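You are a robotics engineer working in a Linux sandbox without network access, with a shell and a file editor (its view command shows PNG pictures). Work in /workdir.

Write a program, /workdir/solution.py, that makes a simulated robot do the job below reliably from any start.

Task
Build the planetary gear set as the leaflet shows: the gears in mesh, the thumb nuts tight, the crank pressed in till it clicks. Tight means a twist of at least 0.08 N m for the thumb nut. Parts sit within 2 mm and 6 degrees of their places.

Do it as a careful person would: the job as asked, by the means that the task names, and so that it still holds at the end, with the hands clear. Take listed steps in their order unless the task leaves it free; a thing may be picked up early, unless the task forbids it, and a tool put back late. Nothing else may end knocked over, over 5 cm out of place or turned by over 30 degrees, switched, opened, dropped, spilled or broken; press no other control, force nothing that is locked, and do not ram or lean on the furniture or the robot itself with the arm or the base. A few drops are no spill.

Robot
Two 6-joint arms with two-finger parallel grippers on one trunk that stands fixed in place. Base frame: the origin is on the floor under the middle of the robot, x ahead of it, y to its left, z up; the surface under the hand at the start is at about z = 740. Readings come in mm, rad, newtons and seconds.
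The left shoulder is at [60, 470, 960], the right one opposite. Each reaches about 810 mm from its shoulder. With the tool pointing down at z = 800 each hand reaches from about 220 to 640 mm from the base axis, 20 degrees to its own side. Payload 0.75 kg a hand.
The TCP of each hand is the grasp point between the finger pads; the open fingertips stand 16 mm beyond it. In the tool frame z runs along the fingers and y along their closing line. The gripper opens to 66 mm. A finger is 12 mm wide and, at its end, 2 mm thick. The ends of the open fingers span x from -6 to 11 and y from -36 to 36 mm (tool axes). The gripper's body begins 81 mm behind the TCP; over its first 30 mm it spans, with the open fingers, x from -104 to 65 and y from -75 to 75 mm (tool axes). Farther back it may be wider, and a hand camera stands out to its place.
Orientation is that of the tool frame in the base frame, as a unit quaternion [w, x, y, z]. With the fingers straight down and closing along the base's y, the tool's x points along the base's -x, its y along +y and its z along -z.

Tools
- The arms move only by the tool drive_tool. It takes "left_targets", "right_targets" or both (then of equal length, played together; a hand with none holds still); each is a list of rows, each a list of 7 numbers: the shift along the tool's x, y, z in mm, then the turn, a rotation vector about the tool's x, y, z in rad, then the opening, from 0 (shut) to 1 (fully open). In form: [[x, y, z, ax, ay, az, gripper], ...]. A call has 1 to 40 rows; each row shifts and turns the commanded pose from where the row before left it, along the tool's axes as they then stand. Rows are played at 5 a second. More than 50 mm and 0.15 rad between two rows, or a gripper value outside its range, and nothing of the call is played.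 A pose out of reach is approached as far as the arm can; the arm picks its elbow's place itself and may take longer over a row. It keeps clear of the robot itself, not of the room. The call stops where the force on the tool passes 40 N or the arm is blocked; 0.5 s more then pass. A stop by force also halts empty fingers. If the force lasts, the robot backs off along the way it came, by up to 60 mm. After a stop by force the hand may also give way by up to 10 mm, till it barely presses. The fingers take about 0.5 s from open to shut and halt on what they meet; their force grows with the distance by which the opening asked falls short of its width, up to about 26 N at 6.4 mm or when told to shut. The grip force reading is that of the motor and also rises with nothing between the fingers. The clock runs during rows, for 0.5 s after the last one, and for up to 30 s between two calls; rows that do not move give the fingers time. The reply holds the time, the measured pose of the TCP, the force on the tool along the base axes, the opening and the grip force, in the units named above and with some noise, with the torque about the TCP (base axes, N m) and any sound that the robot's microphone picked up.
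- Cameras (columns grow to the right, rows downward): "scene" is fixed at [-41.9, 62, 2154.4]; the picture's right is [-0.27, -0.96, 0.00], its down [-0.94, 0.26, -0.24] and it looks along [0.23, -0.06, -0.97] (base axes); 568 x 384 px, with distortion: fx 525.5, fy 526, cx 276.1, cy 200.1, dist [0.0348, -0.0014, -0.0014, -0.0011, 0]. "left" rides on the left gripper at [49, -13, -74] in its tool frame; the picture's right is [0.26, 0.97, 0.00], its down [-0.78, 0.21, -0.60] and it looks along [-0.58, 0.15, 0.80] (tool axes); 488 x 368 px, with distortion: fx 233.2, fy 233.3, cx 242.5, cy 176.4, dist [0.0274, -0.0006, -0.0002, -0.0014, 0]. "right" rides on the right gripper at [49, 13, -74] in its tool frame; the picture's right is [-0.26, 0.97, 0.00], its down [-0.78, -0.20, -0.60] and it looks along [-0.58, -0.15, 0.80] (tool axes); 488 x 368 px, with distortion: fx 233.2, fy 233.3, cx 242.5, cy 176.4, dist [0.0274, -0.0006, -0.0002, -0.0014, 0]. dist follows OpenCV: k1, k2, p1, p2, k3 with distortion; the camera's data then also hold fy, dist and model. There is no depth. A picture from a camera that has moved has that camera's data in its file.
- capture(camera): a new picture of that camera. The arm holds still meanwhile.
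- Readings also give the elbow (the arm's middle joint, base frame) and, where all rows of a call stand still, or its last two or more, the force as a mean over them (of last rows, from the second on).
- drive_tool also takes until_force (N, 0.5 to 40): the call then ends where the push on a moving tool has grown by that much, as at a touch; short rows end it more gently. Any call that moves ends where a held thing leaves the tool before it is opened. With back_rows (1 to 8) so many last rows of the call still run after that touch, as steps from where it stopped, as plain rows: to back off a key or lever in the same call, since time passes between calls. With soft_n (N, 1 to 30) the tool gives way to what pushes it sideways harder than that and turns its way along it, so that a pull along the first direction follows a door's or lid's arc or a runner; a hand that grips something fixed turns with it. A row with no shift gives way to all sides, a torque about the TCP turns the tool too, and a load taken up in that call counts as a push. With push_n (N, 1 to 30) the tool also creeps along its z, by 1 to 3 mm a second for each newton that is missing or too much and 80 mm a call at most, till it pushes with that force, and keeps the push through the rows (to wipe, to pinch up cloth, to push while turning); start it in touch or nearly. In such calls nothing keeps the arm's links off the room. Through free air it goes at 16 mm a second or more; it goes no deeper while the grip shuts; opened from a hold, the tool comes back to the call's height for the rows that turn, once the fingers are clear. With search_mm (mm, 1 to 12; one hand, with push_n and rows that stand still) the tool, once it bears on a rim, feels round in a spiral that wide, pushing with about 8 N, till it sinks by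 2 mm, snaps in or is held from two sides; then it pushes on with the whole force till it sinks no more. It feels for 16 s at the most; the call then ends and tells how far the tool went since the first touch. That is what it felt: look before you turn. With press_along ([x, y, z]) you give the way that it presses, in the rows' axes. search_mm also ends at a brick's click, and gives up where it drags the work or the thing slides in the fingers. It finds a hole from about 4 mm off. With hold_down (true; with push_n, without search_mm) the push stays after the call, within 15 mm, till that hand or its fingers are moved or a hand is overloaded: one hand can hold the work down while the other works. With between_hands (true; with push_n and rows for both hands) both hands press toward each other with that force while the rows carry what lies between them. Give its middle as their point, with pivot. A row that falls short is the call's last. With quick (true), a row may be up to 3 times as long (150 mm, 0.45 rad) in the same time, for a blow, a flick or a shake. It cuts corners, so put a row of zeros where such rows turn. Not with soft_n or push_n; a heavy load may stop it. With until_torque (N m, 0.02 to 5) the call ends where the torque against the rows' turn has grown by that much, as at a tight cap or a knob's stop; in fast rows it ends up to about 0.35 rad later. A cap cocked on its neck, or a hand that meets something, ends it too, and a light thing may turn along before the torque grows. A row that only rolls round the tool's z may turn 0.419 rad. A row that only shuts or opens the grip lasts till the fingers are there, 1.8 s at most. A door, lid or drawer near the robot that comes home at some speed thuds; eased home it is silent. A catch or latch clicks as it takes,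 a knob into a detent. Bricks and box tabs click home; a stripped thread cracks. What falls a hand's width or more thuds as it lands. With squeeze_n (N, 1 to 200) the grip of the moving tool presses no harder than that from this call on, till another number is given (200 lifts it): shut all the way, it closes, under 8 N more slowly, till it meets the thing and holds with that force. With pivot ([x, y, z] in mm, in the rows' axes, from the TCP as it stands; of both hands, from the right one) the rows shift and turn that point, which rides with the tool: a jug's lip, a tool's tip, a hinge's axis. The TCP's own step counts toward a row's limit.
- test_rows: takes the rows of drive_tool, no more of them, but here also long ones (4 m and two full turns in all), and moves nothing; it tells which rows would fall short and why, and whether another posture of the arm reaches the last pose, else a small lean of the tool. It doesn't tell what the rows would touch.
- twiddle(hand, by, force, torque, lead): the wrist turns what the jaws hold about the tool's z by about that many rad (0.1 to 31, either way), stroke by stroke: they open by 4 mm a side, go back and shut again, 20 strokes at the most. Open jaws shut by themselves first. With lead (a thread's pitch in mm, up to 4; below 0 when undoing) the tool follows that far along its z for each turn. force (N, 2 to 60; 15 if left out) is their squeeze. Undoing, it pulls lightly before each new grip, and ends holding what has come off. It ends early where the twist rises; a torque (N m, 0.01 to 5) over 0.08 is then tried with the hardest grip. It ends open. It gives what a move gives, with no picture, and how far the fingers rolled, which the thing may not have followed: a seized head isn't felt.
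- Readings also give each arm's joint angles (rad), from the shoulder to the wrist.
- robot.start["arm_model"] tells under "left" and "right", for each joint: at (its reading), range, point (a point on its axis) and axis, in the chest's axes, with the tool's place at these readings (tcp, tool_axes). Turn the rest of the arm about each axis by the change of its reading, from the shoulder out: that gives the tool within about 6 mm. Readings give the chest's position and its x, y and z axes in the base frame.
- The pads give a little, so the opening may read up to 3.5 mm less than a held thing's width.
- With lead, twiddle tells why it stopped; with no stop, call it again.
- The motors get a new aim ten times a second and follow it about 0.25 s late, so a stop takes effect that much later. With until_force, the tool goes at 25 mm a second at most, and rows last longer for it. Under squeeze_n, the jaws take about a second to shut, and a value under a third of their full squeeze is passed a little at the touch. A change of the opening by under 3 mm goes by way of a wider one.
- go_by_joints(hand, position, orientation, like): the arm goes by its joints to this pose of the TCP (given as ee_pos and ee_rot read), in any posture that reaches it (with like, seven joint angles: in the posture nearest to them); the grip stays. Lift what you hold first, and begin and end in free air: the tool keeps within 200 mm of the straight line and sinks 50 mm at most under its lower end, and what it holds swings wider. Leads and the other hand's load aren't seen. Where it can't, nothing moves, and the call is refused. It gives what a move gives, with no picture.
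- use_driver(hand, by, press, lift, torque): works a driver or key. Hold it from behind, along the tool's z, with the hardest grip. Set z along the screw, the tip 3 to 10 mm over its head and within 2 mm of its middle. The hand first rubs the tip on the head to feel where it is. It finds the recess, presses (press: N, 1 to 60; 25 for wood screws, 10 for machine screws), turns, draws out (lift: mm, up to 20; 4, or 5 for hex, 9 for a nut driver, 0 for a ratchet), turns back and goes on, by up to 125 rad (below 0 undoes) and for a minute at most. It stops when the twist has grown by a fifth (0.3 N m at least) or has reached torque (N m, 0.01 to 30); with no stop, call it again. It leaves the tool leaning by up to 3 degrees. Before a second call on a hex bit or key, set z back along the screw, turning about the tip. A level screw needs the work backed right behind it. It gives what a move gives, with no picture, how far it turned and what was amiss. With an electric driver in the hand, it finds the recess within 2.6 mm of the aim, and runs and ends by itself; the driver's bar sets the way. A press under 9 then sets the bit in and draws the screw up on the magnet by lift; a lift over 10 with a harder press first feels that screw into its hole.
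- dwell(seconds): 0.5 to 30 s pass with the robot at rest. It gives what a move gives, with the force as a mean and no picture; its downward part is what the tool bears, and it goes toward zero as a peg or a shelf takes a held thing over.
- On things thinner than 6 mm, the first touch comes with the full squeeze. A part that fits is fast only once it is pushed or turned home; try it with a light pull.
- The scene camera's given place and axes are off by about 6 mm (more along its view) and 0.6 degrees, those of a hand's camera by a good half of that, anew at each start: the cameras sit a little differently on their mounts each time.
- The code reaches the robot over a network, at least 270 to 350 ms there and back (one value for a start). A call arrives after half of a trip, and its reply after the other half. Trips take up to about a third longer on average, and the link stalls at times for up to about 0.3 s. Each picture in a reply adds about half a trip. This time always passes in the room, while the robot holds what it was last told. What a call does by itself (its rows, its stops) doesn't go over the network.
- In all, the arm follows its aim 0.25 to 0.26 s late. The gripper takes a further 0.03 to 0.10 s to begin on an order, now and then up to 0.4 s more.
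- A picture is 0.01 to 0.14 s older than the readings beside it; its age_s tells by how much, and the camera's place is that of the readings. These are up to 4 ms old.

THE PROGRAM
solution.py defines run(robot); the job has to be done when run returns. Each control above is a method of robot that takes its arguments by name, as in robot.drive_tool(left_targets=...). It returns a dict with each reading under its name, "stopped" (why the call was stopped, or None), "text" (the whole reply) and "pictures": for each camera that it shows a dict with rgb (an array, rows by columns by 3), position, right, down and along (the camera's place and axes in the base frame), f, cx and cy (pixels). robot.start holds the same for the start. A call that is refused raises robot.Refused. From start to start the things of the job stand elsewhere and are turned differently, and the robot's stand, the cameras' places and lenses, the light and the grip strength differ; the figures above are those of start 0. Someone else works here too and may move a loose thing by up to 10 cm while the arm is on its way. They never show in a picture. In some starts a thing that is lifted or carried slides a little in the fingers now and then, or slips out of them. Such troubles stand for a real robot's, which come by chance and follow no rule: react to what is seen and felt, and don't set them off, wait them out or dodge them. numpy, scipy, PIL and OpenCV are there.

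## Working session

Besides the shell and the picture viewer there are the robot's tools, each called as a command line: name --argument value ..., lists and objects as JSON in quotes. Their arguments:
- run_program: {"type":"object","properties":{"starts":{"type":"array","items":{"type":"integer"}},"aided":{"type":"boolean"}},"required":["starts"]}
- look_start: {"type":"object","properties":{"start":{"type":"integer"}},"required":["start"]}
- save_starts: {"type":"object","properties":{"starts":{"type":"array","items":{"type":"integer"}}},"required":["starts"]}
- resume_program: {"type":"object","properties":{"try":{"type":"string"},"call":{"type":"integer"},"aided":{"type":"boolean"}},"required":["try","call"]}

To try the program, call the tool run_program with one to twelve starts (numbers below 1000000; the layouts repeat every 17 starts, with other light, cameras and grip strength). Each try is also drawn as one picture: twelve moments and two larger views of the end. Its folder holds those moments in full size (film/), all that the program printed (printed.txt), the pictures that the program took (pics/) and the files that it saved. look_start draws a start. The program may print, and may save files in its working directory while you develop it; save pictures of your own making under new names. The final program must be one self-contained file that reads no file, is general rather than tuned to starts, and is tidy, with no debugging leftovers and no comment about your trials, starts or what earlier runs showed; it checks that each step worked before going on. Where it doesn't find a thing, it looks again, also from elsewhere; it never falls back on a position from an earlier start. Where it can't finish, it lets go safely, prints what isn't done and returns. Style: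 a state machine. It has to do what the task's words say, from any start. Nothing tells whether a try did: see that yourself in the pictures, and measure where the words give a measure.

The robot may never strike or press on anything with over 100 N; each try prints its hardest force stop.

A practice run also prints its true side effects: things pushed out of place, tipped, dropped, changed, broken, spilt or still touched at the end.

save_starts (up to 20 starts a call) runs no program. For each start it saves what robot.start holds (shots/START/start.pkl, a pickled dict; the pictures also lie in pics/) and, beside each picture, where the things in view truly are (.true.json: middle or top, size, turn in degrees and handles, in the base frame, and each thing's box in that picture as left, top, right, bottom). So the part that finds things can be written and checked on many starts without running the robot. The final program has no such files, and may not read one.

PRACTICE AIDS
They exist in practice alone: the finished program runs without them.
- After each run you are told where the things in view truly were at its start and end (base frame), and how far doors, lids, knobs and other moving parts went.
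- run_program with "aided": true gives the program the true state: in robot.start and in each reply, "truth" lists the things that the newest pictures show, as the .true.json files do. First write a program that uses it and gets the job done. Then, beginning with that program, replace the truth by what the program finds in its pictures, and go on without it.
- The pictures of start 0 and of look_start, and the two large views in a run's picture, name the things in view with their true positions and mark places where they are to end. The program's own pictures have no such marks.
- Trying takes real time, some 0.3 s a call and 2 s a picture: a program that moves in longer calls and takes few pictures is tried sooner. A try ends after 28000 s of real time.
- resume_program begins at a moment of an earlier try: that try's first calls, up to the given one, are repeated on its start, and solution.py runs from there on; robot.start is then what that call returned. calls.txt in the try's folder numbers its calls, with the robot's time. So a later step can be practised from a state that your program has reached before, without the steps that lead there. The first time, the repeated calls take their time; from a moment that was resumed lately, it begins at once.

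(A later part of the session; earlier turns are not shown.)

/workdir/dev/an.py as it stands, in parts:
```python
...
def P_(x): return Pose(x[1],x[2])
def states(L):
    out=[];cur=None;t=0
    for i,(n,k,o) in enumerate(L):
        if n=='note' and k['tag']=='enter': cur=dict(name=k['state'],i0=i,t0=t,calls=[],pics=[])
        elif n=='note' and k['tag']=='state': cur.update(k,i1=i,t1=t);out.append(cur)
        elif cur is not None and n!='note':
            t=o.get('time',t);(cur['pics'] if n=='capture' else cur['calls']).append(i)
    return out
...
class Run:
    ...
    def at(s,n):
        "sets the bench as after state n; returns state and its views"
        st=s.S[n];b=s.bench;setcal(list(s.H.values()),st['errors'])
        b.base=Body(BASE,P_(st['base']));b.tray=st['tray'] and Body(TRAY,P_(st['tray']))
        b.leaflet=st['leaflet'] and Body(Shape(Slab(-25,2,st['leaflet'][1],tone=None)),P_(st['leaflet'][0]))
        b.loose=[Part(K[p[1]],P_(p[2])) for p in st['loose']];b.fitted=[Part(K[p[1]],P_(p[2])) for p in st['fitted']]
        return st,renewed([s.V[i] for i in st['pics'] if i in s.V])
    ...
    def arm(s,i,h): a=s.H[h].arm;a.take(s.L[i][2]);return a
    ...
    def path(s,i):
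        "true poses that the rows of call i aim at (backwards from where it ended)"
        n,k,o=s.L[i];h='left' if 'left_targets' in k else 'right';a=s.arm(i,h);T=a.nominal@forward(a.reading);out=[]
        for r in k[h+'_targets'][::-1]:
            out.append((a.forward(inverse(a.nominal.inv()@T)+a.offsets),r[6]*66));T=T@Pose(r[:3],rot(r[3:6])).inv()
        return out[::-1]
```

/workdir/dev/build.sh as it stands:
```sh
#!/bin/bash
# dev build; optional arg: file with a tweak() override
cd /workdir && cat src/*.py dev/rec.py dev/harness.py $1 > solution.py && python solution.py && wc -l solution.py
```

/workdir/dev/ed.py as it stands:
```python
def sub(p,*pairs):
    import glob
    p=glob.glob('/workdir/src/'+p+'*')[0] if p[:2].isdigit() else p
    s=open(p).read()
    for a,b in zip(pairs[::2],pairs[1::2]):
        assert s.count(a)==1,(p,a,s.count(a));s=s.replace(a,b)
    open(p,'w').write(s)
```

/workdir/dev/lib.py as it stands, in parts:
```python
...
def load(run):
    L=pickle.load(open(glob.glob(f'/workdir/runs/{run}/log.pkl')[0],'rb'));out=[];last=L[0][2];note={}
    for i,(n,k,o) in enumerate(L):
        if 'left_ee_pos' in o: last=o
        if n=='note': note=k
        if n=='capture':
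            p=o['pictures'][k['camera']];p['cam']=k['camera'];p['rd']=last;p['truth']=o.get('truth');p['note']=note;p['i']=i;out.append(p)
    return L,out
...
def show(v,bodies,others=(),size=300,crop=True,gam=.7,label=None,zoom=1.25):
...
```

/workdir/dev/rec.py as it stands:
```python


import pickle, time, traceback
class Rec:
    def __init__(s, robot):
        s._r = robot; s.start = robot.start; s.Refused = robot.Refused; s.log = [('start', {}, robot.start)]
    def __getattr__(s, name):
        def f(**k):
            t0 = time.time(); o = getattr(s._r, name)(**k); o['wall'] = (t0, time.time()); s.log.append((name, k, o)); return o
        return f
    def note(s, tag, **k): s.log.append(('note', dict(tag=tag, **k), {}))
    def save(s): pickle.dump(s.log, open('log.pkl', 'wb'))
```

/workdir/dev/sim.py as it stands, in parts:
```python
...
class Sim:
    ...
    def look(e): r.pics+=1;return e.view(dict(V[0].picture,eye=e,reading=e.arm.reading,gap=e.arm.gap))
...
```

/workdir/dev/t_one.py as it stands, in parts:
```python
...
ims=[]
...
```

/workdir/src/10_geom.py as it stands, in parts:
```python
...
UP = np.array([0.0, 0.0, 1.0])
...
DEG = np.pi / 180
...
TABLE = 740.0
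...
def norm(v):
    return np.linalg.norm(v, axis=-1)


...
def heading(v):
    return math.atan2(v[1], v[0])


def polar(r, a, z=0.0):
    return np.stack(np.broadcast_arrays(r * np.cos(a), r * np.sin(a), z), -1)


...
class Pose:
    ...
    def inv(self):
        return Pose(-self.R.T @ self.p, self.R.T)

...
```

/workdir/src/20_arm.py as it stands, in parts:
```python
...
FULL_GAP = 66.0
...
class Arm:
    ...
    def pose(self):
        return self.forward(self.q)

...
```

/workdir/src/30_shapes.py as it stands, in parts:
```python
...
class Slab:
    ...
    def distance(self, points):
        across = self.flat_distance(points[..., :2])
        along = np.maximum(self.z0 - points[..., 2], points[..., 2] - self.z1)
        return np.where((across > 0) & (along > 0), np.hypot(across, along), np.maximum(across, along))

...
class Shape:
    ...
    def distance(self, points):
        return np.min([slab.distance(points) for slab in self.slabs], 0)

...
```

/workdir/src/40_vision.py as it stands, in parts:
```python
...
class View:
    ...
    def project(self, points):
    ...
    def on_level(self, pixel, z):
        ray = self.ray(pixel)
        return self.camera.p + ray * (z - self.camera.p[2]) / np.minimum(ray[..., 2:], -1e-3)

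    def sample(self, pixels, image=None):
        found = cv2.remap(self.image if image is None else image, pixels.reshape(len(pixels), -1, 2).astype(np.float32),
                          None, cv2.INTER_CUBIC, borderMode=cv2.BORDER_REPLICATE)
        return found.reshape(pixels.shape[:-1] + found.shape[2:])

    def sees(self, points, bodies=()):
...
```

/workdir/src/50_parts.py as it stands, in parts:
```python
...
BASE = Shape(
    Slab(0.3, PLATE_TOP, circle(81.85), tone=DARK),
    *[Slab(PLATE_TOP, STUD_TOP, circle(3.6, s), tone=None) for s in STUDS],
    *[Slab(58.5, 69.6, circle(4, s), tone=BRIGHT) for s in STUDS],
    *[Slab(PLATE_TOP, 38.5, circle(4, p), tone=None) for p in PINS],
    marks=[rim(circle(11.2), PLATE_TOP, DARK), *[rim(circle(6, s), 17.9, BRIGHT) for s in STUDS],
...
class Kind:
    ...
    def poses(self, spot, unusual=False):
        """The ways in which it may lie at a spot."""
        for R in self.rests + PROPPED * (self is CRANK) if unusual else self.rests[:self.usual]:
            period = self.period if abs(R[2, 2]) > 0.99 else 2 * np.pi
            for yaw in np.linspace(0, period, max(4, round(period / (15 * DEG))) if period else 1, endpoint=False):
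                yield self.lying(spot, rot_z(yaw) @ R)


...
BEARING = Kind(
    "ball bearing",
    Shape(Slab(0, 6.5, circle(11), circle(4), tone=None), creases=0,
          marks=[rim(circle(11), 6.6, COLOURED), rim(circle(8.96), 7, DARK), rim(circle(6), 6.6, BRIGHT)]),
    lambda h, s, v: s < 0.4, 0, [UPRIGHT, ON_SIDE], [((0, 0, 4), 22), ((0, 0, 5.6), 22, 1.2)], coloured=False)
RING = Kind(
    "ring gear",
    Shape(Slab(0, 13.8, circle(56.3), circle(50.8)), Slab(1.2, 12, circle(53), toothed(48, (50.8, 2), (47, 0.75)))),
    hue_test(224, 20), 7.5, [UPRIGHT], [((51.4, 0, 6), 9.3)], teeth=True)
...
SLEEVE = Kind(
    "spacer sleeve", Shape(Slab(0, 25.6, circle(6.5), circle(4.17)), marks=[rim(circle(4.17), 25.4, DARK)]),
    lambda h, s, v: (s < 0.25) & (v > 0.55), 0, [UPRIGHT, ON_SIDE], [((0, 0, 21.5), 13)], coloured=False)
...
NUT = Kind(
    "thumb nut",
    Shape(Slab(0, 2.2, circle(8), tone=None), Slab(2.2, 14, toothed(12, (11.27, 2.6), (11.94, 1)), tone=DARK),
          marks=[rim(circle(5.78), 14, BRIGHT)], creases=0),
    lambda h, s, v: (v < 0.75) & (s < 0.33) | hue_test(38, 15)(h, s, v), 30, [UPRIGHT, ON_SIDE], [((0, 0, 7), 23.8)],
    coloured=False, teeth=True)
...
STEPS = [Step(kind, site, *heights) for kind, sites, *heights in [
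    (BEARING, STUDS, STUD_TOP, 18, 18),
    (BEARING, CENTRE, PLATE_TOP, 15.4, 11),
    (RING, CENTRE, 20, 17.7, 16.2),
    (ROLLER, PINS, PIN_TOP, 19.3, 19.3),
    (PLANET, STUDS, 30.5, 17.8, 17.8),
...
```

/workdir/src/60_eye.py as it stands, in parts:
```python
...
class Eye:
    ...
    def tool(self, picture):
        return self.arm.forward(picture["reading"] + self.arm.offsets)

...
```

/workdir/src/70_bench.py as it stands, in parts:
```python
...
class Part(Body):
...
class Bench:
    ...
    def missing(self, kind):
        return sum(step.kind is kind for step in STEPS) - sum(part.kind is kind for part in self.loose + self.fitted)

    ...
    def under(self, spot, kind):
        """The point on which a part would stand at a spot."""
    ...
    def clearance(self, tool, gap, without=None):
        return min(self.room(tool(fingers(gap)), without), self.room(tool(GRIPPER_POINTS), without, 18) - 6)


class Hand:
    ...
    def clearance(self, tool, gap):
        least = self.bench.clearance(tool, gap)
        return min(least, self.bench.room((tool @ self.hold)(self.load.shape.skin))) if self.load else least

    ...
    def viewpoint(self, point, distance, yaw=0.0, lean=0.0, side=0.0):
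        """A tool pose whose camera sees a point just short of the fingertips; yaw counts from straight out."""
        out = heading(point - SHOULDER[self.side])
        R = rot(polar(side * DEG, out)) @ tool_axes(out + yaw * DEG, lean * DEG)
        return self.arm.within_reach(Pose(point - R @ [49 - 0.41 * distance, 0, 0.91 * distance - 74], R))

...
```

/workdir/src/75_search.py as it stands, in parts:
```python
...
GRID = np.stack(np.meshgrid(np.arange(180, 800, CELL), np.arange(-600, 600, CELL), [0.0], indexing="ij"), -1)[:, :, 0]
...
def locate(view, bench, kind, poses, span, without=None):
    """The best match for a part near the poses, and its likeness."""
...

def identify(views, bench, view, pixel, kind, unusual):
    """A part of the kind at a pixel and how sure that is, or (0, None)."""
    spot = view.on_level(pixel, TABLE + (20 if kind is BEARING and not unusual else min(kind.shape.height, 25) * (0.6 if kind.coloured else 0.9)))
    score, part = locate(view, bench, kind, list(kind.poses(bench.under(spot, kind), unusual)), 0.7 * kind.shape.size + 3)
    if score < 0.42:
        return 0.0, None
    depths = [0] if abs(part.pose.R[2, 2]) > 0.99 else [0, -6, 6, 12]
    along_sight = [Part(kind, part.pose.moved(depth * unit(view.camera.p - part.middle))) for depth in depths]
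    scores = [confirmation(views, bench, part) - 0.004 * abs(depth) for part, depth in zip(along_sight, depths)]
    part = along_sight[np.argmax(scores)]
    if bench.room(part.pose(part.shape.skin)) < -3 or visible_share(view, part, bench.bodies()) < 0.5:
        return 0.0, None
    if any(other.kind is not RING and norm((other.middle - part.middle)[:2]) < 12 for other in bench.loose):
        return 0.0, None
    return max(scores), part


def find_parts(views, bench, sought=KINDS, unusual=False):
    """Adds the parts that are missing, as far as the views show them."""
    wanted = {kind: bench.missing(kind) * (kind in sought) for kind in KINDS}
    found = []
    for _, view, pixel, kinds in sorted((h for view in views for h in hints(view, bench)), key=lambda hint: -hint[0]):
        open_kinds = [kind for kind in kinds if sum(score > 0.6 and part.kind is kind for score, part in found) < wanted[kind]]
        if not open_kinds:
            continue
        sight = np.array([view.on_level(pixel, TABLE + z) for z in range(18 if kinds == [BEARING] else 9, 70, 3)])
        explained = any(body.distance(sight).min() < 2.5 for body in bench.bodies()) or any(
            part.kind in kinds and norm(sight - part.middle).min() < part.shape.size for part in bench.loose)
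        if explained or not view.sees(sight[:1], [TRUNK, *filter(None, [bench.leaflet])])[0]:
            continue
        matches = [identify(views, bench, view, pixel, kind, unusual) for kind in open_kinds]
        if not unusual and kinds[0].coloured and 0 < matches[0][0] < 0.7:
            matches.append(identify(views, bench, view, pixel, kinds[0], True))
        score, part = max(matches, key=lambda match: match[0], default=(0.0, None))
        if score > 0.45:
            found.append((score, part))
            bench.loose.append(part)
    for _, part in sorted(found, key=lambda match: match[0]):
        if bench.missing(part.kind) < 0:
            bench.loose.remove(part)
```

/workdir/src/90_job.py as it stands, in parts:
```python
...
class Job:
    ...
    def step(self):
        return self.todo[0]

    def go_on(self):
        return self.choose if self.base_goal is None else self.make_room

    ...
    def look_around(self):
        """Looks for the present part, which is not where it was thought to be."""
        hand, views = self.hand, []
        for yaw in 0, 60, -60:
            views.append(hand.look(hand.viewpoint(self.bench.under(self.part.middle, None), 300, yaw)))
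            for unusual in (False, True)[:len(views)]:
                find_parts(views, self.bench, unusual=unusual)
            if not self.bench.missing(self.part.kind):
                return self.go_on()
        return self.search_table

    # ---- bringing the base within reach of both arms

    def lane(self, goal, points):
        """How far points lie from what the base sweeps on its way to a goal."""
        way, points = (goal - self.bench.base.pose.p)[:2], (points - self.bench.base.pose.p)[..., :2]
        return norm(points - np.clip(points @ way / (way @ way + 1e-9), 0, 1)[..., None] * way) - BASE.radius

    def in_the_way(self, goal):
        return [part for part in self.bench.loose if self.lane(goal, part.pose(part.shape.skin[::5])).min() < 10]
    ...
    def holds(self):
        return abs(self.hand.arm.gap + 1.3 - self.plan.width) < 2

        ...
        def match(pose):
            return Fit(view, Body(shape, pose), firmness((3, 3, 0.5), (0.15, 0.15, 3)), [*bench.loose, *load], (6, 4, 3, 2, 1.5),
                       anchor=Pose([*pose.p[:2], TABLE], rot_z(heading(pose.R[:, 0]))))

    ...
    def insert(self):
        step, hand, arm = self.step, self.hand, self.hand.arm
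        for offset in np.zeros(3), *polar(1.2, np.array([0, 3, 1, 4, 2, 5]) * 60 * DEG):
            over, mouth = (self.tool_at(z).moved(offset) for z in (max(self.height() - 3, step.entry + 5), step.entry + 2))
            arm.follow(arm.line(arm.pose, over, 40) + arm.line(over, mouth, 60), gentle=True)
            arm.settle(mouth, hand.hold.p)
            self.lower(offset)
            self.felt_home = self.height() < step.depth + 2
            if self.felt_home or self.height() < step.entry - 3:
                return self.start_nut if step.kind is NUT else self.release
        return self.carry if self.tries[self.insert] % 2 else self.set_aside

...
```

View /workdir/v/a.png

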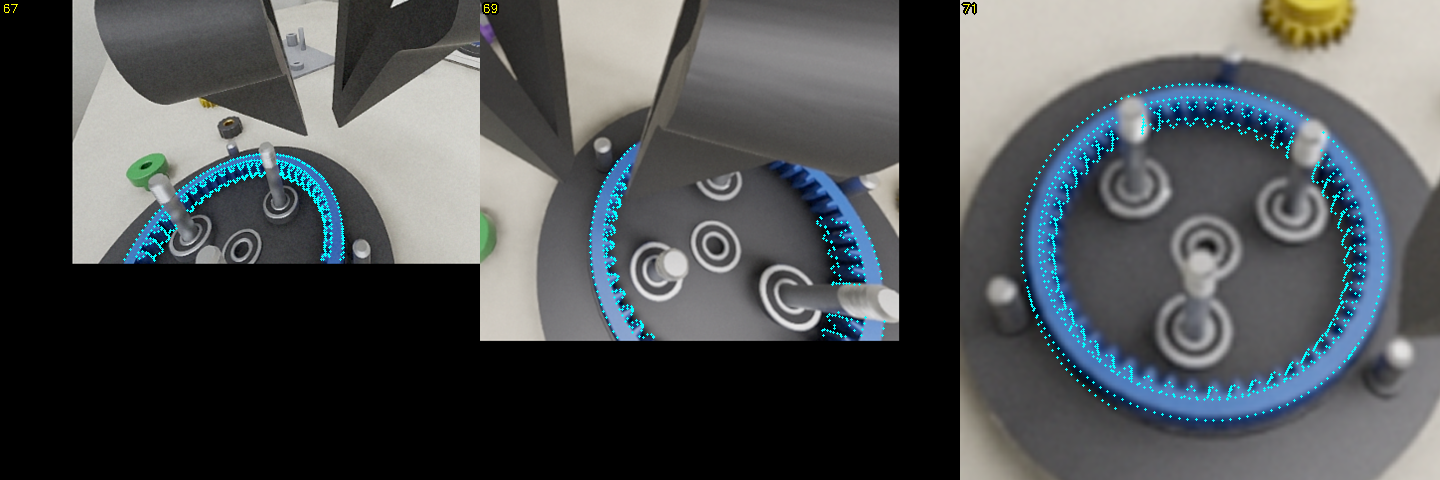

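```bash
cd /workdir && export OMP_NUM_THREADS=1; python dev/brief.py 019_start33:222-262 019_start34:143-172 019_start51:124-133; cat > /tmp/a.py <<'E'
import sys,re; sys.path.insert(0,'dev')
from an import *
C=Counter()
for run in sorted(os.listdir('runs')):
    if run[:3] not in('010','011','017','018','019') or not os.path.exists(f'runs/{run}/log.pkl'): continue
    L,P=load(run);S=states(L)
    for n,s in enumerate(S):
        for i in s['calls']:
            o=L[i][2];m=re.findall(r'heard[^\n]*',o['text'])
            if o['stopped'] and s['name']!='screw' or m and s['name']!='press': print(run,n,s['name'],s['job']['part'] and s['job']['part'][1],str(o['stopped'])[:80],m)
E
python /tmp/a.py
```

```text
019_start33 222:inspect(2s b0.67 site1.00@0.0) 223:tick_off(0s) 
224:choose(cra l 0s) 225:plan_relay(0s) 226:approach(35s loc0.46) 227:look_around(5s) 
228:choose(cra l 0s) 229:plan_relay(0s) 230:approach(33s loc0.73) 231:grasp(10s) 232:carry(2s) 233:set_down(6s load0.76) 
234:choose(cra l 0s) 235:plan_relay(0s) 236:approach(13s loc0.49) 237:look_around(6s) 
238:choose(cra l 0s) 239:plan_relay(0s) 240:approach(19s loc0.70) 241:grasp(7s) 242:carry(2s) 243:set_down(6s load0.75) 
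244:choose(cra l 0s) 245:plan_relay(0s) 246:approach(13s loc0.55) 247:grasp(8s) 248:carry(7s) 249:set_down(6s load0.76) 
250:choose(cra l 0s) 251:approach(8s loc0.78) 252:grasp(7s) 253:carry(9s) 254:sight(0s load0.87 b0.79) 255:insert(20s peck1 rock0 h-0.2) 256:release(2s) 257:press(17s) 258:inspect(2s b0.67 site0.42@1.4) 259:examine(3s b0.74 site0.78@1.4) 260:tick_off(0s) 
261:choose(cra l 0s) 262:finish(7s)
019_start34 143:grasp(13s) 144:carry(10s) 145:sight(0s load0.78 b0.58) 146:insert(24s peck1 rock3 h8.6) 147:release(2s) 148:inspect(3s b0.62 site0.80@0.3) 149:examine(9s b0.60 site0.86@0.9) 150:tick_off(0s) 
151:choose(nut l 0s) 152:approach(13s loc0.96) 153:grasp(7s) 154:carry(4s) 155:sight(0s load0.76 b0.65) 156:insert(12s peck1 rock0 h0.7) 157:start_nut(0s) 158:screw(116s b0.66,0.64,0.63,0.66,0.64,0.64 str0000001 t nut59.4) 159:inspect(2s b0.70 site1.00@0.2) 160:tick_off(0s) 
161:choose(nut l 0s) 162:approach(8s loc0.97) 163:grasp(12s) 164:carry(5s) 165:sight(0s load0.84 b0.71) 166:insert(163s peck7 rock21 h6.3) 167:carry(7s) 168:sight(0s load0.81 b0.64) 169:insert(12s peck1 rock0 h0.5) 170:start_nut(0s) 171:screw(120s b0.58,0.59,0.55,0.56,0.60,0.57 str0000001 t nut59.5) 172:inspect(2s b0.64 site1.00@0.3)
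019_start51 124:approach(6s loc0.75) 125:grasp(13s) 126:carry(5s) 127:sight(0s load0.75 b0.71) 128:insert(13s peck1 rock0 h-0.3) 129:release(2s) 130:inspect(3s b0.74 site0.43@0.1) 131:examine(20s b0.71,0.73 site0.86@0.3) 132:tick_off(0s) 
133:choose(sle l 0s)
011_start23 145 inspect thumb nut stopped in row 7 (left hand): the held thing left the tool; the commanded pose i []
011_start24 182 carry crank stopped in row 12 (left hand): the held thing left the tool; the commanded pose  []
```

```bash
cd /workdir && export OMP_NUM_THREADS=1; cat dev/t_one.py; python dev/t_one.py 019_start34:166 | head -40; cat > /tmp/a.py <<'E'
import sys; sys.path.insert(0,'dev')
from an import *
R=Run('019_start34');ims=[]
for n in (165,168):
    st,V=R.at(n);h=st['job']['hand'];v=V[0];H=P_(st['hold'])
    print(n,H.p.round(2),(H.R[:2,2]/DEG).round(1),R.bench.base.pose.p.round(2),heading(R.bench.base.pose.R[:,0])/DEG,P_(st['job']['target']).p.round(2),[ (round(e[1][2],2),((v.tool.inv()@P_(e[1][1])).R[:2,2]/DEG).round(1)) for e in st['ev'] if e[0]=='load'])
    ims.append(show(v,[Part(NUT,v.tool@H),R.bench.base,*R.bench.fitted],size=600,label=str(n),zoom=3))
cv2.imwrite('v/a.png',np.hstack(ims[:3]))
E
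python /tmp/a.py
```

```text
"details of insertions: run:state ..."
import sys; sys.path.insert(0,'dev')
from t_nut import *
ims=[]
for a in sys.argv[1:]:
    run,n=a.split(':');n=int(n);R=Run(run);st,_=R.at(n);hold=P_(st['hold']);T=P_(st['job']['target']);h=st['job']['hand'];k=K[st['job']['part'][1]];print(a,k.name,h,'lean %.0f'%(lean_of(T@hold.inv())/DEG))
    for i in st['calls']:
        d=difference(R.arm(i,h).pose@hold,T);o=R.L[i][2];r=len(R.L[i][1].get(h+'_targets',[]))
        if r>1 or len(R.L[i+1][1].get(h+'_targets',[]))>1: print('  ',r,d[:3],d[3:]/DEG,o[h+'_finger_gap'],extra(o)[:80])
    for m in n-1,n+1,n+2:
        s2,V=R.at(m)
        for v in V[:1]:
            b=Body(k.shape,v.tool@hold if m<n+2 else T);ims.append(show(v,[b],size=400,zoom=2,label=a))
            tb=np.array([t['centre'] for t in v.picture['truth'] if 'base' in t['name']][0])-[0,0,35]
            c=[(np.array(t['centre'])-tb-(b.middle-R.bench.base.pose.p),t['tilt']) for t in v.picture['truth'] if t['name']==k.name]
            if c: print('   true-est',s2['name'],*min(c,key=lambda x:norm(x[0])))
mont(ims,'v/a.png',3)
019_start34:166 thumb nut left lean 0
   28 [-1.5  0.1  4.8] [ 0.   0.2 -0.4] 22.3 
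   1 [ 0.1  0.   5.9] [-0.   0.1 -0.2] 22.3 
   3 [-0.7 -0.4  3.2] [-0.3 -0.  -0.2] 22.3 
   14 [-0.7 -0.3  3.3] [ 0.   0.  -0.3] 22.3 
   3 [-0.6 -0.5  3.1] [-0.2 -0.1 -0.2] 22.3 
   14 [-0.6 -0.5  3.3] [ 0.1  0.  -0.2] 22.3 
   3 [-0.6 -0.5  3.2] [-0.  -0.1 -0.2] 22.3 
   14 [-0.7 -0.4  3.3] [ 0.  -0.1 -0.2] 22.3 
   7 [-1.4  1.   6.1] [ 0.3  0.2 -0.1] 22.3 
   1 [ 1.2  0.   6.4] [ 0.2  0.2  0.1] 22.3 
   3 [ 1.9 -0.5  6.4] [ 0.1  0.1  0.2] 22.3 
   14 [ 3.1 -1.6  6.3] [-0.2 -0.3 -0.1] 22.3 
   7 [ 2.9 -1.6  6.6] [-0.8 -0.6 -0. ] 22.3 
   14 [-1.3 -0.2  3.2] [ 0.4  0.4 -0.5] 22.3 
   3 [-1.3 -0.4  3.1] [ 0.6  0.6 -0.4] 22.3 
   14 [-1.3 -0.7  3.1] [ 0.1  0.3 -0.5] 22.3 
   3 [-1.3 -0.7  3.1] [ 0.   0.4 -0.8] 22.3 
   14 [-1.3 -0.7  3. ] [ 0.2  0.3 -0.2] 22.3 
   7 [-1.3 -0.6  4.2] [-0.2 -0.1 -0. ] 22.3 
   1 [-1.5  0.3  5.3] [-0.2 -0.1  0.1] 22.3 
   3 [-0.9 -0.2  3.1] [-0.5 -0.3  0.2] 22.3 
   14 [-1.  -0.4  3.1] [ 0.1 -0.1 -0.2] 22.3 
   3 [-1.  -0.4  3.1] [-0.1 -0.2 -0.2] 22.3 
   14 [-1.1 -0.5  3.1] [ 0.1  0.1 -0.2] 22.3 
   3 [-1.1 -0.5  3.1] [-0.   0.1 -0.1] 22.3 
   14 [-1.2 -0.5  3.1] [-0.   0.1 -0.2] 22.3 
   5 [-1.1  0.4  5.4] [ 0.   0.  -0.2] 22.3 
   1 [ 0.5  0.7  6.6] [-0.2  0.1  0.1] 22.3 
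   3 [ 0.7  0.2  6.2] [-0.3  0.1  0.1] 22.3 
   14 [-1.8  0.5  3. ] [ 0.3  0.4 -0.4] 22.3 
   3 [-1.7  0.4  2.9] [ 0.3  0.5 -0.6] 22.3 
   14 [-1.6  0.3  2.9] [ 0.2  0.2 -0.5] 22.3 
   3 [-1.6  0.4  2.8] [ 0.1  0.3 -0.4] 22.3 
   14 [-1.6  0.1  2.9] [ 0.   0.2 -0.3] 22.3 
   7 [-1.1 -1.1  6.1] [-0.3 -0.  -0.2] 22.3 
   1 [-0.4 -1.1  6. ] [-0.1  0.1 -0.2] 22.3 
   3 [ 0.4 -1.6  6.2] [-0.5 -0.1 -0.1] 22.3 
   14 [-0.7 -1.   3. ] [ 0.2  0.1 -0.3] 22.3 
   3 [-0.6 -1.2  2.7] [ 0.  -0.  -0.2] 22.3 
165 [ 0.69  0.25 20.22] [-0. -0.] [393.93  40.99 740.16] 122.61144049884336 [380.25  14.26 807.15] [(np.float64(0.84), array([-1.6, -1.3])), (np.float64(0.84), array([-1.6, -1.3])), (np.float64(0.83), array([-1.6, -1.3])), (np.float64(0.83), array([-1.6, -1.3]))]
168 [ 0.11  0.24 22.37] [-0. -0.] [392.89  41.99 740.12] 122.28749511883964 [379.07  15.45 807.16] [(np.float64(0.81), array([-1.3, -1.6])), (np.float64(0.79), array([-1.4, -1.5])), (np.float64(0.81), array([-1.4, -1.5])), (np.float64(0.79), array([-1.4, -1.6]))]
```

View /workdir/v/a.png

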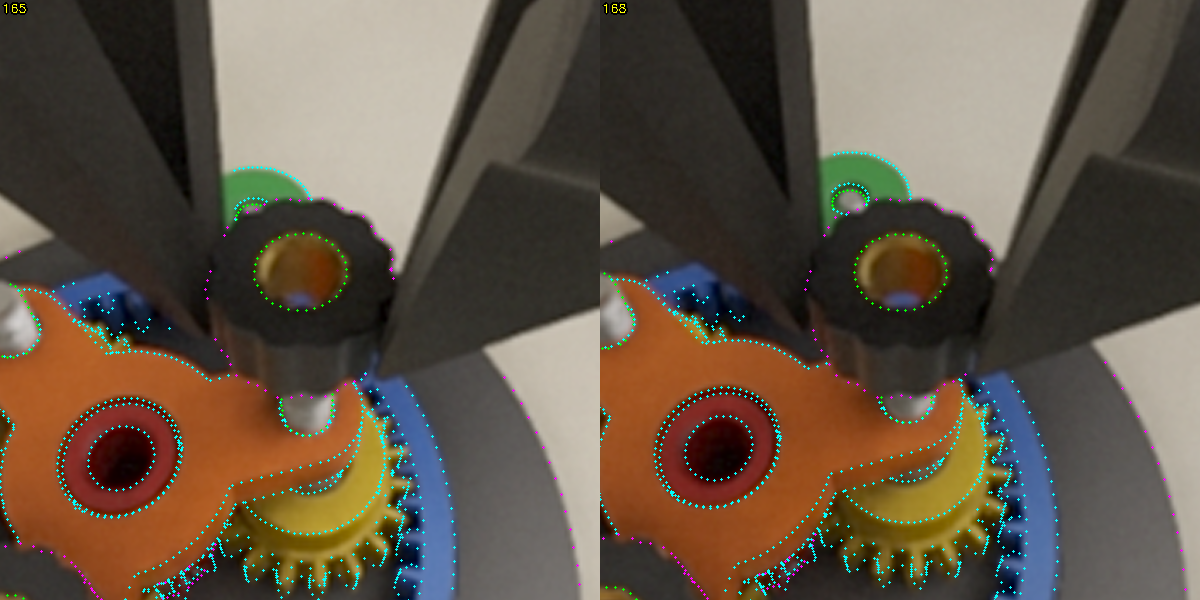

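```bash
cd /workdir && cat src/40_vision.py; sed -n 60,160p src/30_shapes.py
```

```text
# ---------------------------------------------------------------- seeing

# One finger by sections: z, x from and to, y from and to (y counts from the half gap).
FINGER = np.array([[15.6, -1.9, 7.9, 0, 2], [-14, -13.5, 13.9, 2.9, 15.2], [-30, -20.5, 17.5, 4.5, 21],
                   [-45, -29, 26, 6, 25], [-78, -27, 27, 5, 26]])
KNUCKLE = np.array([[-33, -17, 19, 3.5, 22], [-45, -30, 30, 6, 38], [-78, -30, 30, 5, 38]])
FINGER_FACES = [np.unique(ConvexHull([(x, y, s[0]) for s in sections for x in s[1:3] for y in s[3:]]).equations.round(4), axis=0)
                for sections in (FINGER[:4], KNUCKLE)]
BLOAT = 0.3  # px by which blur and glare make a thing look wider or narrower
SWELL = 0.25  # mm by which its size may differ from its shape's


def camera_pose(picture):
    axes = np.array([picture["right"], picture["down"], picture["along"]], float).T
    return Pose(picture["position"], Rotation.from_matrix(axes).as_matrix())


class View:
    """A picture with the true pose of its camera and, for a hand camera, of the tool."""

    def __init__(self, picture, camera, tool=None, gap=0.0):
        self.picture, self.camera, self.tool, self.gap = picture, camera, tool, gap
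        self.image = picture["rgb"].astype(np.float32)
        self.focal = np.array([picture["f"], picture.get("fy", picture["f"])])
        self.centre = np.array([picture["cx"], picture["cy"]])
        self.lens = np.array(picture.get("dist", np.zeros(5)), float)

    def project(self, points):
        local = (np.asarray(points, float) - self.camera.p) @ self.camera.R
        x, y = np.moveaxis(np.clip(local[..., :2] / np.maximum(local[..., 2:], 1), -3, 3), -1, 0)
        k1, k2, p1, p2, k3 = self.lens
        r = x * x + y * y
        gain = 1 + r * (k1 + r * (k2 + r * k3))
        return np.stack([x * gain + 2 * p1 * x * y + p2 * (r + 2 * x * x),
                         y * gain + p1 * (r + 2 * y * y) + 2 * p2 * x * y], -1) * self.focal + self.centre

    def ray(self, pixel):
        flat = ((np.array(pixel, float) - self.centre) / self.focal).reshape(-1, 1, 2)
        flat = cv2.undistortPoints(flat, np.eye(3), self.lens).reshape(np.shape(pixel))
        return flat @ self.camera.R[:, :2].T + self.camera.R[:, 2]

    def on_level(self, pixel, z):
        ray = self.ray(pixel)
        return self.camera.p + ray * (z - self.camera.p[2]) / np.minimum(ray[..., 2:], -1e-3)

    def sample(self, pixels, image=None):
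        found = cv2.remap(self.image if image is None else image, pixels.reshape(len(pixels), -1, 2).astype(np.float32),
                          None, cv2.INTER_CUBIC, borderMode=cv2.BORDER_REPLICATE)
        return found.reshape(pixels.shape[:-1] + found.shape[2:])

    def sees(self, points, bodies=()):
        pixels = self.project(points)
        seen = ((pixels > 2) & (pixels < np.array(self.image.shape[1::-1]) - 3)).all(1)
        if self.tool is not None:
            local = self.tool.inv()
            for mirror, faces in product(([1, 1, 1], [1, -1, 1]), FINGER_FACES):
                start, end = ((local(p) * mirror - [0, self.gap / 2, 0]) @ faces[:, :3].T + faces[:, 3] - 0.7
                              for p in (points, self.camera.p))
                cross = start / (start - end + 1e-9)
                seen &= np.where(end < start, cross, 0).max(1, initial=0) > np.where(end < start, 1, cross).min(1, initial=1)
        for body in bodies:
            seen[seen] = ~body.hides(points[seen], self.camera.p)
        return seen

    def outline(self, body, others):
        """The visible edge rows of a body, their pixels and their outward directions in the picture."""
        rows = body.edges(self.camera.p)
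        rows = rows[self.sees(rows[:, :3], [body, *others])]
        pixels = self.project(rows[:, :3])
        across = unit(self.project(rows[:, :3] + 0.1 * rows[:, 3:6]) - pixels)[:, ::-1] * [1, -1]
        across[((self.project(rows[:, :3] + 0.1 * rows[:, 6:9]) - pixels) * across).sum(1) < 0] *= -1
        return rows, pixels, across

    def find_edges(self, pixels, across, tones, window):
        """How far the nearest strong edge lies from each pixel, and how sure that is."""
        steps = np.arange(-window - 1, window + 1.01, 0.5)
        along = across[:, ::-1] * [1, -1]
        colours = self.sample(pixels[:, None, None] + steps[:, None, None] * across[:, None, None]
                              + np.array([[-1], [0], [1]]) * along[:, None, None]).mean(2)
        fall = colours[:, :-2] - colours[:, 2:]
        fall = np.where(tones[:, None] == 0, norm(fall) / 1.73, np.maximum(fall.mean(2) * tones[:, None], 0))
        peaks = fall[:, 1:-1] * (fall[:, 1:-1] >= fall[:, 2:]) * (fall[:, 1:-1] > fall[:, :-2])
        best = (peaks * np.exp(-0.5 * (steps[2:-2] / (0.7 * window)) ** 2)).argmax(1) + 1
        a, b, c = (fall[np.arange(len(fall)), best + k] for k in (-1, 0, 1))
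        found = peaks.max(1) > 0
        offsets = steps[best + 1] + found * 0.25 * (a - c) / np.minimum(a - 2 * b + c, -1e-6)
        return offsets, found * np.clip((b - 2) / 8, 0, 1)

    @cached_property
    def colours(self):
        """Hue in degrees, saturation and value, with the table as white."""
        pixels = self.image[::4, ::4].reshape(-1, 3)
        white = np.median(pixels[pixels.min(1) >= 0.75 * np.percentile(pixels.min(1), 97)], 0)
        return cv2.cvtColor(cv2.GaussianBlur(self.image, (0, 0), 0.7) / np.maximum(white, 1), cv2.COLOR_RGB2HSV)

    def slopes(self, blur):
        """The picture's gradient, levelled off so that all clear edges count alike."""
        smooth = cv2.GaussianBlur(self.image, (0, 0), blur)
        slope = np.stack([cv2.Sobel(smooth, -1, 1, 0), cv2.Sobel(smooth, -1, 0, 1)], -1) / 8
        slope = np.take_along_axis(slope, norm(slope).argmax(2)[..., None, None], 2)[:, :, 0]
        return slope / (norm(slope)[..., None] + 4 / blur)


def visible_share(view, body, others):
    """How much of a body's outline shows in a view."""
    points = body.edges(view.camera.p)[::4, :3]
    points = points[~body.hides(points, view.camera.p)]
    return view.sees(points, others).mean() if len(points) else 0.0


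def firmness(shift, turn, axes=np.eye(3)):
    """Information matrix for a pose known within `shift` mm and `turn` degrees along the given axes."""
    spread = np.r_[np.broadcast_to(shift, 3), np.broadcast_to(turn, 3) * DEG]
    frame = np.kron(np.eye(2), axes)
    return frame @ np.diag(spread ** -2.0) @ frame.T


class Fit:
    """Draws a body onto its edges in a view. The prior holds it to `anchor`, turning about `pivot`."""

    def __init__(self, view, body, prior, others=(), windows=(5, 3, 2, 1.5), anchor=None, pivot=None):
        body = Body(body.shape, body.pose)
        pivot = Pose(body.shape.middle if pivot is None else pivot)
        anchor = (anchor or body.pose) @ pivot
        self.quality, self.support, self.information = 0.0, 0.0, np.zeros((6, 6))
        for window in windows:
            rows, pixels, across = view.outline(body, others)
            if len(rows) < 10:
                self.quality = 0.0
                break
            offsets, weights = view.find_edges(pixels, across, rows[:, 9], window)
            weights = weights * rows[:, 10]
            here = body.pose @ pivot
            pull = np.stack([((view.project(rows[:, :3] + step) - pixels) * across).sum(1) * 100
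                             for step in np.eye(3) / 100], 1)
            swell = ((rows[:, :3] - body.middle) * pull).sum(1) / body.shape.size
            J = np.c_[pull, np.cross(rows[:, :3] - here.p, pull), np.full(len(rows), BLOAT), SWELL * swell]
            trust = min(1, 40 / max(weights.sum(), 1)) / (0.13 * window) ** 2
            strain, step = np.r_[prior @ difference(anchor, here), 0, 0], np.zeros(8)
            for _ in range(6):
                weighted = J.T * (trust * weights / (1 + ((offsets - J @ step) / (0.25 * window)) ** 2))
                gain = weighted @ J + np.diag([0] * 6 + [1, 1])
                step = np.linalg.solve(gain + np.pad(prior, (0, 2)), weighted @ offsets + strain)
            self.information = gain[:6, :6] - gain[:6, 6:] @ np.linalg.solve(gain[6:, 6:], gain[6:, :6])
            body.pose = body.pose.turned(rot(step[3:6]), here.p).moved(step[:3])
            self.support = weights[np.abs(offsets - J @ step) < 0.7].sum()
            self.quality = self.support / rows[:, 10].sum()
        self.pose = body.pose


def search(view, shape, poses, span, others=(), level=True, keep=3):
    """The best few of the poses, each shifted by up to `span` mm to where its outline matches the picture."""
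    scale = view.focal[0] / norm(poses[0](shape.middle) - view.camera.p)
    stride = 2 if shape.size * scale > 30 else 1
    reach = int(min(span * scale, 90) / stride + 1) * stride
    slopes = np.pad(view.slopes(0.5 + 0.6 * stride), ((reach, reach), (reach, reach), (0, 0)))
    found = []
    for pose in poses:
        rows, pixels, across = view.outline(Body(shape, pose), others)
        if len(rows) < 10:
            continue
        chosen = np.linspace(0, len(rows) - 1, min(len(rows), 150)).astype(int)
        score = 0
        for (x, y), normal, (tone, weight) in zip(pixels[chosen].round().astype(int),
                                                  across[chosen].astype(np.float32), rows[chosen, 9:]):
            match = slopes[y:y + 2 * reach + 1:stride, x:x + 2 * reach + 1:stride] @ normal
            score = score + weight * (-tone * match if tone else np.abs(match))
        middle = pose(shape.middle)
        pixel = view.project(middle) + stride * np.array(np.unravel_index(score.argmax(), score.shape))[::-1] - reach
        if level:
            there = view.on_level(pixel, middle[2])
        else:
            there = view.camera.p + unit(view.ray(pixel)) * norm(middle - view.camera.p)
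        found.append((score.max() / (rows[chosen, 10].sum() + 5), pose.moved(there - middle)))
    return [pose for _, pose in sorted(found, key=lambda item: -item[0])[:keep]]

    def flat_distance(self, xy):
        cells = np.round((xy - self.centre) / self.cell)
        within = np.clip(cells, -self.half, self.half)
        index = within.astype(int) + self.half
        return self.field[index[..., 1], index[..., 0]] + self.cell * norm(cells - within)

    def distance(self, points):
        across = self.flat_distance(points[..., :2])
        along = np.maximum(self.z0 - points[..., 2], points[..., 2] - self.z1)
        return np.where((across > 0) & (along > 0), np.hypot(across, along), np.maximum(across, along))

    def hides(self, points, eye):
        ray = eye - points + 1e-6
        ta, tb = (self.z0 + 0.1 - points[:, 2]) / ray[:, 2], (self.z1 - 0.1 - points[:, 2]) / ray[:, 2]
        start = points[:, :2] - self.centre
        square = (ray[:, :2] ** 2).sum(1)
        nearest = -(start * ray[:, :2]).sum(1) / square
        chord = np.sqrt(np.maximum(nearest ** 2 - ((start ** 2).sum(1) - self.radius ** 2) / square, 0))
        t0 = np.maximum(np.maximum(np.minimum(ta, tb), nearest - chord), 0)
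        t1 = np.minimum(np.minimum(np.maximum(ta, tb), nearest + chord), 1)
        hidden = t1 > t0
        if hidden.any():
            t = np.linspace(t0[hidden], t1[hidden], 14)[..., None]
            hidden[hidden] = self.flat_distance(points[hidden, :2] + t * ray[hidden, :2]).min(0) < -0.2
        return hidden


class Shape:
    """A thing made of slabs, with the edges that show in pictures."""

    def __init__(self, *slabs, marks=(), creases=0.5):
        self.slabs, self.creases = slabs, creases
        self.marks = np.vstack([np.zeros((0, 11)), *marks])
        rims, facing, skin = [self.marks[:0]], [], [self.marks[:, :3]]
        for slab in slabs:
            outline = np.vstack([rim(loop, 0, 0) for loop in slab.loops])[::3, :3]
            skin += [outline + z * UP for z in np.linspace(slab.z0, slab.z1, int((slab.z1 - slab.z0) / 5) + 2)]
            for loop in slab.loops if slab.tone is not None else ():
                for z, sign in (slab.z0, -1), (slab.z1, 1):
                    rows = rim(loop, z, slab.tone)
                    beside = [rows[:, :3] + 0.3 * (a * rows[:, 6:9] + b * sign * UP) for a, b in ((1, -1), (1, 1), (-1, 1))]
                    rims.append(rows[(self.distance(np.array(beside)) > 0).all(0)])
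                    facing += [sign] * len(rims[-1])
        self.rims, self.facing, self.skin = np.vstack(rims), np.array(facing), np.vstack(skin)
        self.height = self.skin[:, 2].max()
        self.radius = norm(self.skin[:, :2]).max()
        self.middle = (self.skin.min(0) + self.skin.max(0)) / 2
        self.size = norm(self.skin - self.middle).max()

    def distance(self, points):
        return np.min([slab.distance(points) for slab in self.slabs], 0)

    def hides(self, points, eye):
        ray = unit(points - eye)
        near = norm(np.cross(ray, self.middle - eye)) < self.size
        if near.any():
            near[near] = np.any([slab.hides(points[near], eye) for slab in self.slabs], 0)
        return near

    def edges(self, eye):
        """Rows as in rim(), for the edges that face an eye."""
        rims = self.rims.copy()
        wall_shows = ((eye - rims[:, :3]) * rims[:, 6:9]).sum(1) > 0
        face_shows = (eye[2] - rims[:, 2]) * self.facing > 0
        rims[:, 8] = self.facing
        rims[wall_shows & face_shows, 9:] *= [0, self.creases]
        rows = [self.marks, rims[(wall_shows | face_shows) & (rims[:, 10] > 0)]]
        for slab in self.slabs:
            if slab.tone is None or slab.z1 - slab.z0 < 3:
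                continue
            heights = np.linspace(slab.z0 + 0.7, slab.z1 - 0.7, int((slab.z1 - slab.z0) / 2) + 1)
            for loop in slab.loops:
                after = unit(np.roll(loop, -1, 0) - loop)[:, ::-1] * [1, -1]
                before = np.roll(after, 1, 0)
                sight = eye[:2] - loop
                grazed = (sight * after).sum(1) * (sight * before).sum(1) < 0
                grazed &= before[:, 0] * after[:, 1] > before[:, 1] * after[:, 0]
                rows += [[[*loop[k], z, *UP, *(after[k] + before[k]), 0, slab.tone, 1] for z in heights]
                         for k in np.flatnonzero(grazed)]
        return np.vstack(rows)


class Body:
    def __init__(self, shape, pose):
        self.shape, self.pose = shape, pose

    @property
    def middle(self):
        return self.pose(self.shape.middle)

    def distance(self, points):
        return self.shape.distance(self.pose.inv()(points))

    def hides(self, points, eye):
        local = self.pose.inv()
        return self.shape.hides(local(points), local(eye))

    def edges(self, eye):
        rows = self.shape.edges(self.pose.inv()(eye))
        return np.c_[self.pose(rows[:, :3]), rows[:, 3:6] @ self.pose.R.T, rows[:, 6:9] @ self.pose.R.T, rows[:, 9:]]
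```

```bash
cd /workdir && export OMP_NUM_THREADS=1; cat > /tmp/e.py <<'E'
import sys; sys.path.insert(0,'dev')
from ed import sub
sub('75','''def identify(views, bench, view, pixel, kind, unusual):
    """A part of the kind at a pixel and how sure that is, or (0, None)."""
    spot = view.on_level(pixel, TABLE + (20 if kind is BEARING and not unusual else min(kind.shape.height, 25) * (0.6 if kind.coloured else 0.9)))
    score, part = locate(view, bench, kind, list(kind.poses(bench.under(spot, kind), unusual)), 0.7 * kind.shape.size + 3)
''','''def footing(view, bench, pixel, kind, unusual):
    """The point on which a part stands if it shows at a pixel."""
    height = 20 if kind is BEARING and not unusual else min(kind.shape.height, 25) * (0.6 if kind.coloured else 0.9)
    return bench.under(view.on_level(pixel, TABLE + height), kind)


def identify(views, bench, view, spot, kind, unusual):
    """A part of the kind that lies near a spot and how sure that is, or (0, None)."""
    score, part = locate(view, bench, kind, list(kind.poses(spot, unusual)), 0.7 * kind.shape.size + 3)
''','''        matches = [identify(views, bench, view, pixel, kind, unusual) for kind in open_kinds]
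''','''        matches = [identify(views, bench, view, footing(view, bench, pixel, kind, unusual), kind, unusual) for kind in open_kinds]
''','''identify(views, bench, view, pixel, kinds[0], True))''','''identify(views, bench, view, footing(view, bench, pixel, kinds[0], True), kinds[0], True))''')
open('src/75_search.py','a').write('''

def find_on_base(views, bench, kind):
    """Adds a part of the kind if the views show one that lies loose on the base or on what is fitted to it."""
    base = bench.base
    spots = [base.pose(step.site + step.seat * UP) for step in STEPS[len(bench.fitted):] if step.kind is kind]
    for spot in GRID[::4, ::4][norm((GRID[::4, ::4] - base.pose.p)[..., :2]) < BASE.radius - 1]:
        column = spot + np.arange(TABLE + 75, TABLE, -1)[:, None] * UP
        spots.append(column[np.any([body.distance(column) < 0.5 for body in [base, *bench.fitted]], 0).argmax()])
    matches = []
    for view, spot in product(views, spots):
        points = kind.shape.skin + spot
        points = points[view.sees(points)]
        if len(points) and kind.colour(*view.sample(view.project(points), view.colours).T).mean() > 0.3:
            matches.append(identify(views, bench, view, spot, kind, True))
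    score, part = max(matches, key=lambda match: match[0], default=(0.0, None))
    if score > 0.45:
        bench.loose.append(part)
''')
sub('90','''            if not self.bench.missing(self.part.kind):
                return self.go_on()
        return self.search_table
''','''            if not self.bench.missing(self.part.kind):
                return self.go_on()
        return self.search_base if norm(self.part.middle - self.bench.base.middle) < 2 * BASE.radius else self.search_table

    def search_base(self):
        hand, bench, kind = self.hand, self.bench, self.part.kind
        tools = [hand.viewpoint(bench.base.middle, 230, yaw) for yaw in (-70, 0, 70)]
        views = [hand.look(tool) for tool in tools if hand.clearance(tool, FULL_GAP) > 10]
        if any(map(self.see_base, views)):
            find_on_base(views, bench, kind)
        return self.search_table if bench.missing(kind) else self.go_on()
''','''        return abs(self.hand.arm.gap + 1.3 - self.plan.width) < 2''','''        return -3.3 < self.hand.arm.gap - self.plan.width < 1.8''',
'''        for offset in np.zeros(3), *polar(1.2, np.array([0, 3, 1, 4, 2, 5]) * 60 * DEG):
''','''        offsets = [np.zeros(3), *polar(1.2, np.array([0, 2, 4, 3, 5, 1]) * 60 * DEG)]
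        round_number = (self.tries[self.insert] - 1) % 3
        for offset in offsets[:1 + 3 * round_number]:
''','''        return self.carry if self.tries[self.insert] % 2 else self.set_aside''','''        return self.carry if round_number < 2 else self.set_aside''')
E
python /tmp/e.py; cat > /tmp/a.py <<'E'
import sys; sys.path.insert(0,'dev')
from an import *
R=Run('019_start53');st,V=R.at(71);t=time.time();n=len(R.bench.loose)
find_on_base(V,R.bench,RING);print(time.time()-t,[(p.kind.name,p.pose.p,p.pose.R[:,2]) for p in R.bench.loose[n:]],R.bench.base.pose.p)
import lib
I=lib.identify
for k in NUT,SLEEVE,BEARING:
    M=[]
    def spy(*a): o=I(*a);M.append(o[0]);return o
    lib.identify=spy
    t=time.time();n=len(R.bench.loose);find_on_base(V,R.bench,k);print(k.name,time.time()-t,len(M),sorted(M)[-3:],[(p.kind.name,p.pose.p,p.pose.R[:,2]) for p in R.bench.loose[n:]])
E
python /tmp/a.py
```

```text
8.157808303833008 [('ring gear', array([395.65,  56.07, 755.93]), array([0., 0., 1.]))] [395.24  56.04 739.98]
thumb nut 115.46100234985352 232 [np.float64(0.6130998209725269), np.float64(0.6311920413054889), np.float64(0.6332895359471494)] [('thumb nut', array([401.74, -14.25, 774.19]), array([-0.12,  0.84, -0.53]))]
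spacer sleeve 35.878129720687866 95 [np.float64(0.5324048539118144), np.float64(0.5566295994014827), np.float64(0.6279313497289397)] [('spacer sleeve', array([436.93,   0.21, 761.96]), array([-0.96, -0.26,  0.13]))]
ball bearing 113.7421224117279 235 [np.float64(0.9322786920753231), np.float64(0.9323489189363615), np.float64(0.9335207237425243)] [('ball bearing', array([372.26,  78.25, 763.99]), array([-0., -0.,  1.]))]
```

```bash
cd /workdir && export OMP_NUM_THREADS=1; cat > /tmp/e.py <<'E'
import sys; sys.path.insert(0,'dev')
from ed import sub
sub('75','''    if any(other.kind is not RING and norm((other.middle - part.middle)[:2]) < 12 for other in bench.loose):
''','''    known = bench.loose + [other for other in bench.fitted if other.kind is kind]
    if any(other.kind is not RING and norm((other.middle - part.middle)[:2]) < 12 for other in known):
''','''    if score > 0.45:
        bench.loose.append(part)
''','''    if score > (0.45 if kind.coloured else 0.75):
        bench.loose.append(part)
''')
E
python /tmp/e.py; cat > dev/drops.py <<'E'


# practice only: lets chosen parts fall during a carry, to exercise the recovery
LIMIT=[2700,6500]
def tweak(j,robot):
    rng=np.random.default_rng(int(abs(robot.start['left_ee_pos'][0])*100)+int(robot.start['pictures']['left']['rgb'].sum())%9973)
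    drops={int(k):rng.uniform(.12,.95) for k in rng.choice(20,NDROPS,replace=False)}
    carry=j.carry;r=j.robot
    def dropping(**k):
        n=20-len(j.todo);key=j.hand.side+'_targets';f=Rec.__getattr__(r,'drive_tool')
        if j.hand.load and j.in_carry and n in drops and key in k and j.base_goal is None:
            rows=k[key];m=max(3,int(drops.pop(n)*len(rows)));w=min(1,(j.plan.width+3)/66)
            o=f(**{key:rows[:m]+[[0]*6+[w]]*3+[[0]*7]*3});o['stopped']=o['stopped'] or 'the held thing left the tool'
            if o[j.hand.side+'_finger_gap']>3: o=f(**{key:[[0]*7]*3});o['stopped']='the held thing left the tool'
            r.note('drop',step=n);return o
        return f(**k)
    r.drive_tool=dropping
    enter=j.enter
    def e(state): j.in_carry=state.__name__=='carry';return enter(state)
    j.enter=e
NDROPS=2
E
cat > /tmp/a.py <<'E'
import sys; sys.path.insert(0,'dev')
from an import *
L,P=load('011_start24');S=states(L)
for n in (181,182,183):
  for i in S[n]['calls'][-2:]: print(n,S[n]['name'],L[i][2]['text'][:260].replace('\n',' | '),L[i][2]['left_finger_gap'],L[i][2]['left_ee_pos'])
E
python /tmp/a.py
```

```text
181 grasp time: 1290.0 | left_ee_pos: [300.9, 196.3, 761.9] | left_ee_rot: [0.061, 0.921, 0.037, -0.383] | left_ft_force: [5.9, -3.7, -5.3] | left_ft_torque: [0.01, 0.07, 0.0] | left_finger_gap: 26.6 | left_grip_force: 0.1 | left_joint angles: [0.572, 0.796, 0.0, 1.628, 0.532, 1.381, 26.6 [300.9, 196.3, 761.9]
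181 grasp time: 1291.6 | left_ee_pos: [301.2, 196.0, 761.6] | left_ee_rot: [0.061, 0.921, 0.037, -0.383] | left_ft_force: [0.7, -1.1, -1.0] | left_mean force: [1.02, -0.82, -0.09] | left_ft_torque: [0.04, 0.14, 0.02] | left_finger_gap: 12.2 | left_grip_force: 32.6 | left_joint angles:  12.2 [301.2, 196.0, 761.6]
182 carry time: 1295.9 | left_ee_pos: [303.8, 196.2, 904.2] | left_ee_rot: [0.064, 0.924, 0.035, -0.375] | left_ft_force: [2.4, -2.4, 3.5] | left_ft_torque: [0.05, 0.13, 0.04] | left_finger_gap: 0.0 | left_grip_force: 25.8 | left_joint angles: [0.571, 0.489, 0.0, 1.607, 0.517, 1.646, 0.0 [303.8, 196.2, 904.2]Traceback (most recent call last):
  File "/tmp/a.py", line 5, in <module>
    for i in S[n]['calls'][-2:]: print(n,S[n]['name'],L[i][2]['text'][:260].replace('\n',' | '),L[i][2]['left_finger_gap'],L[i][2]['left_ee_pos'])
             ~^^^
IndexError: list index out of range
```

```bash
cd /workdir; bash dev/build.sh dev/drops.py && OMP_NUM_THREADS=1 python dev/sim.py 3
```

```text
2139 solution.py
3  finish 20 t 939 cpu 27 [('choose', 10), ('carry', 9)] be:l0 be:l0 be:l0 be:l10 ri:r5 ro:l0 ro:l10 ro:l15 pl:r10 pl:r15 pl:r0 su:l5 sl:l5 sl:l5 sl:r15 sp:r10 nu:l0 nu:r15> nu:l0 nu:l25> nu:l0 cr:l15> cr:l35(4)
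```

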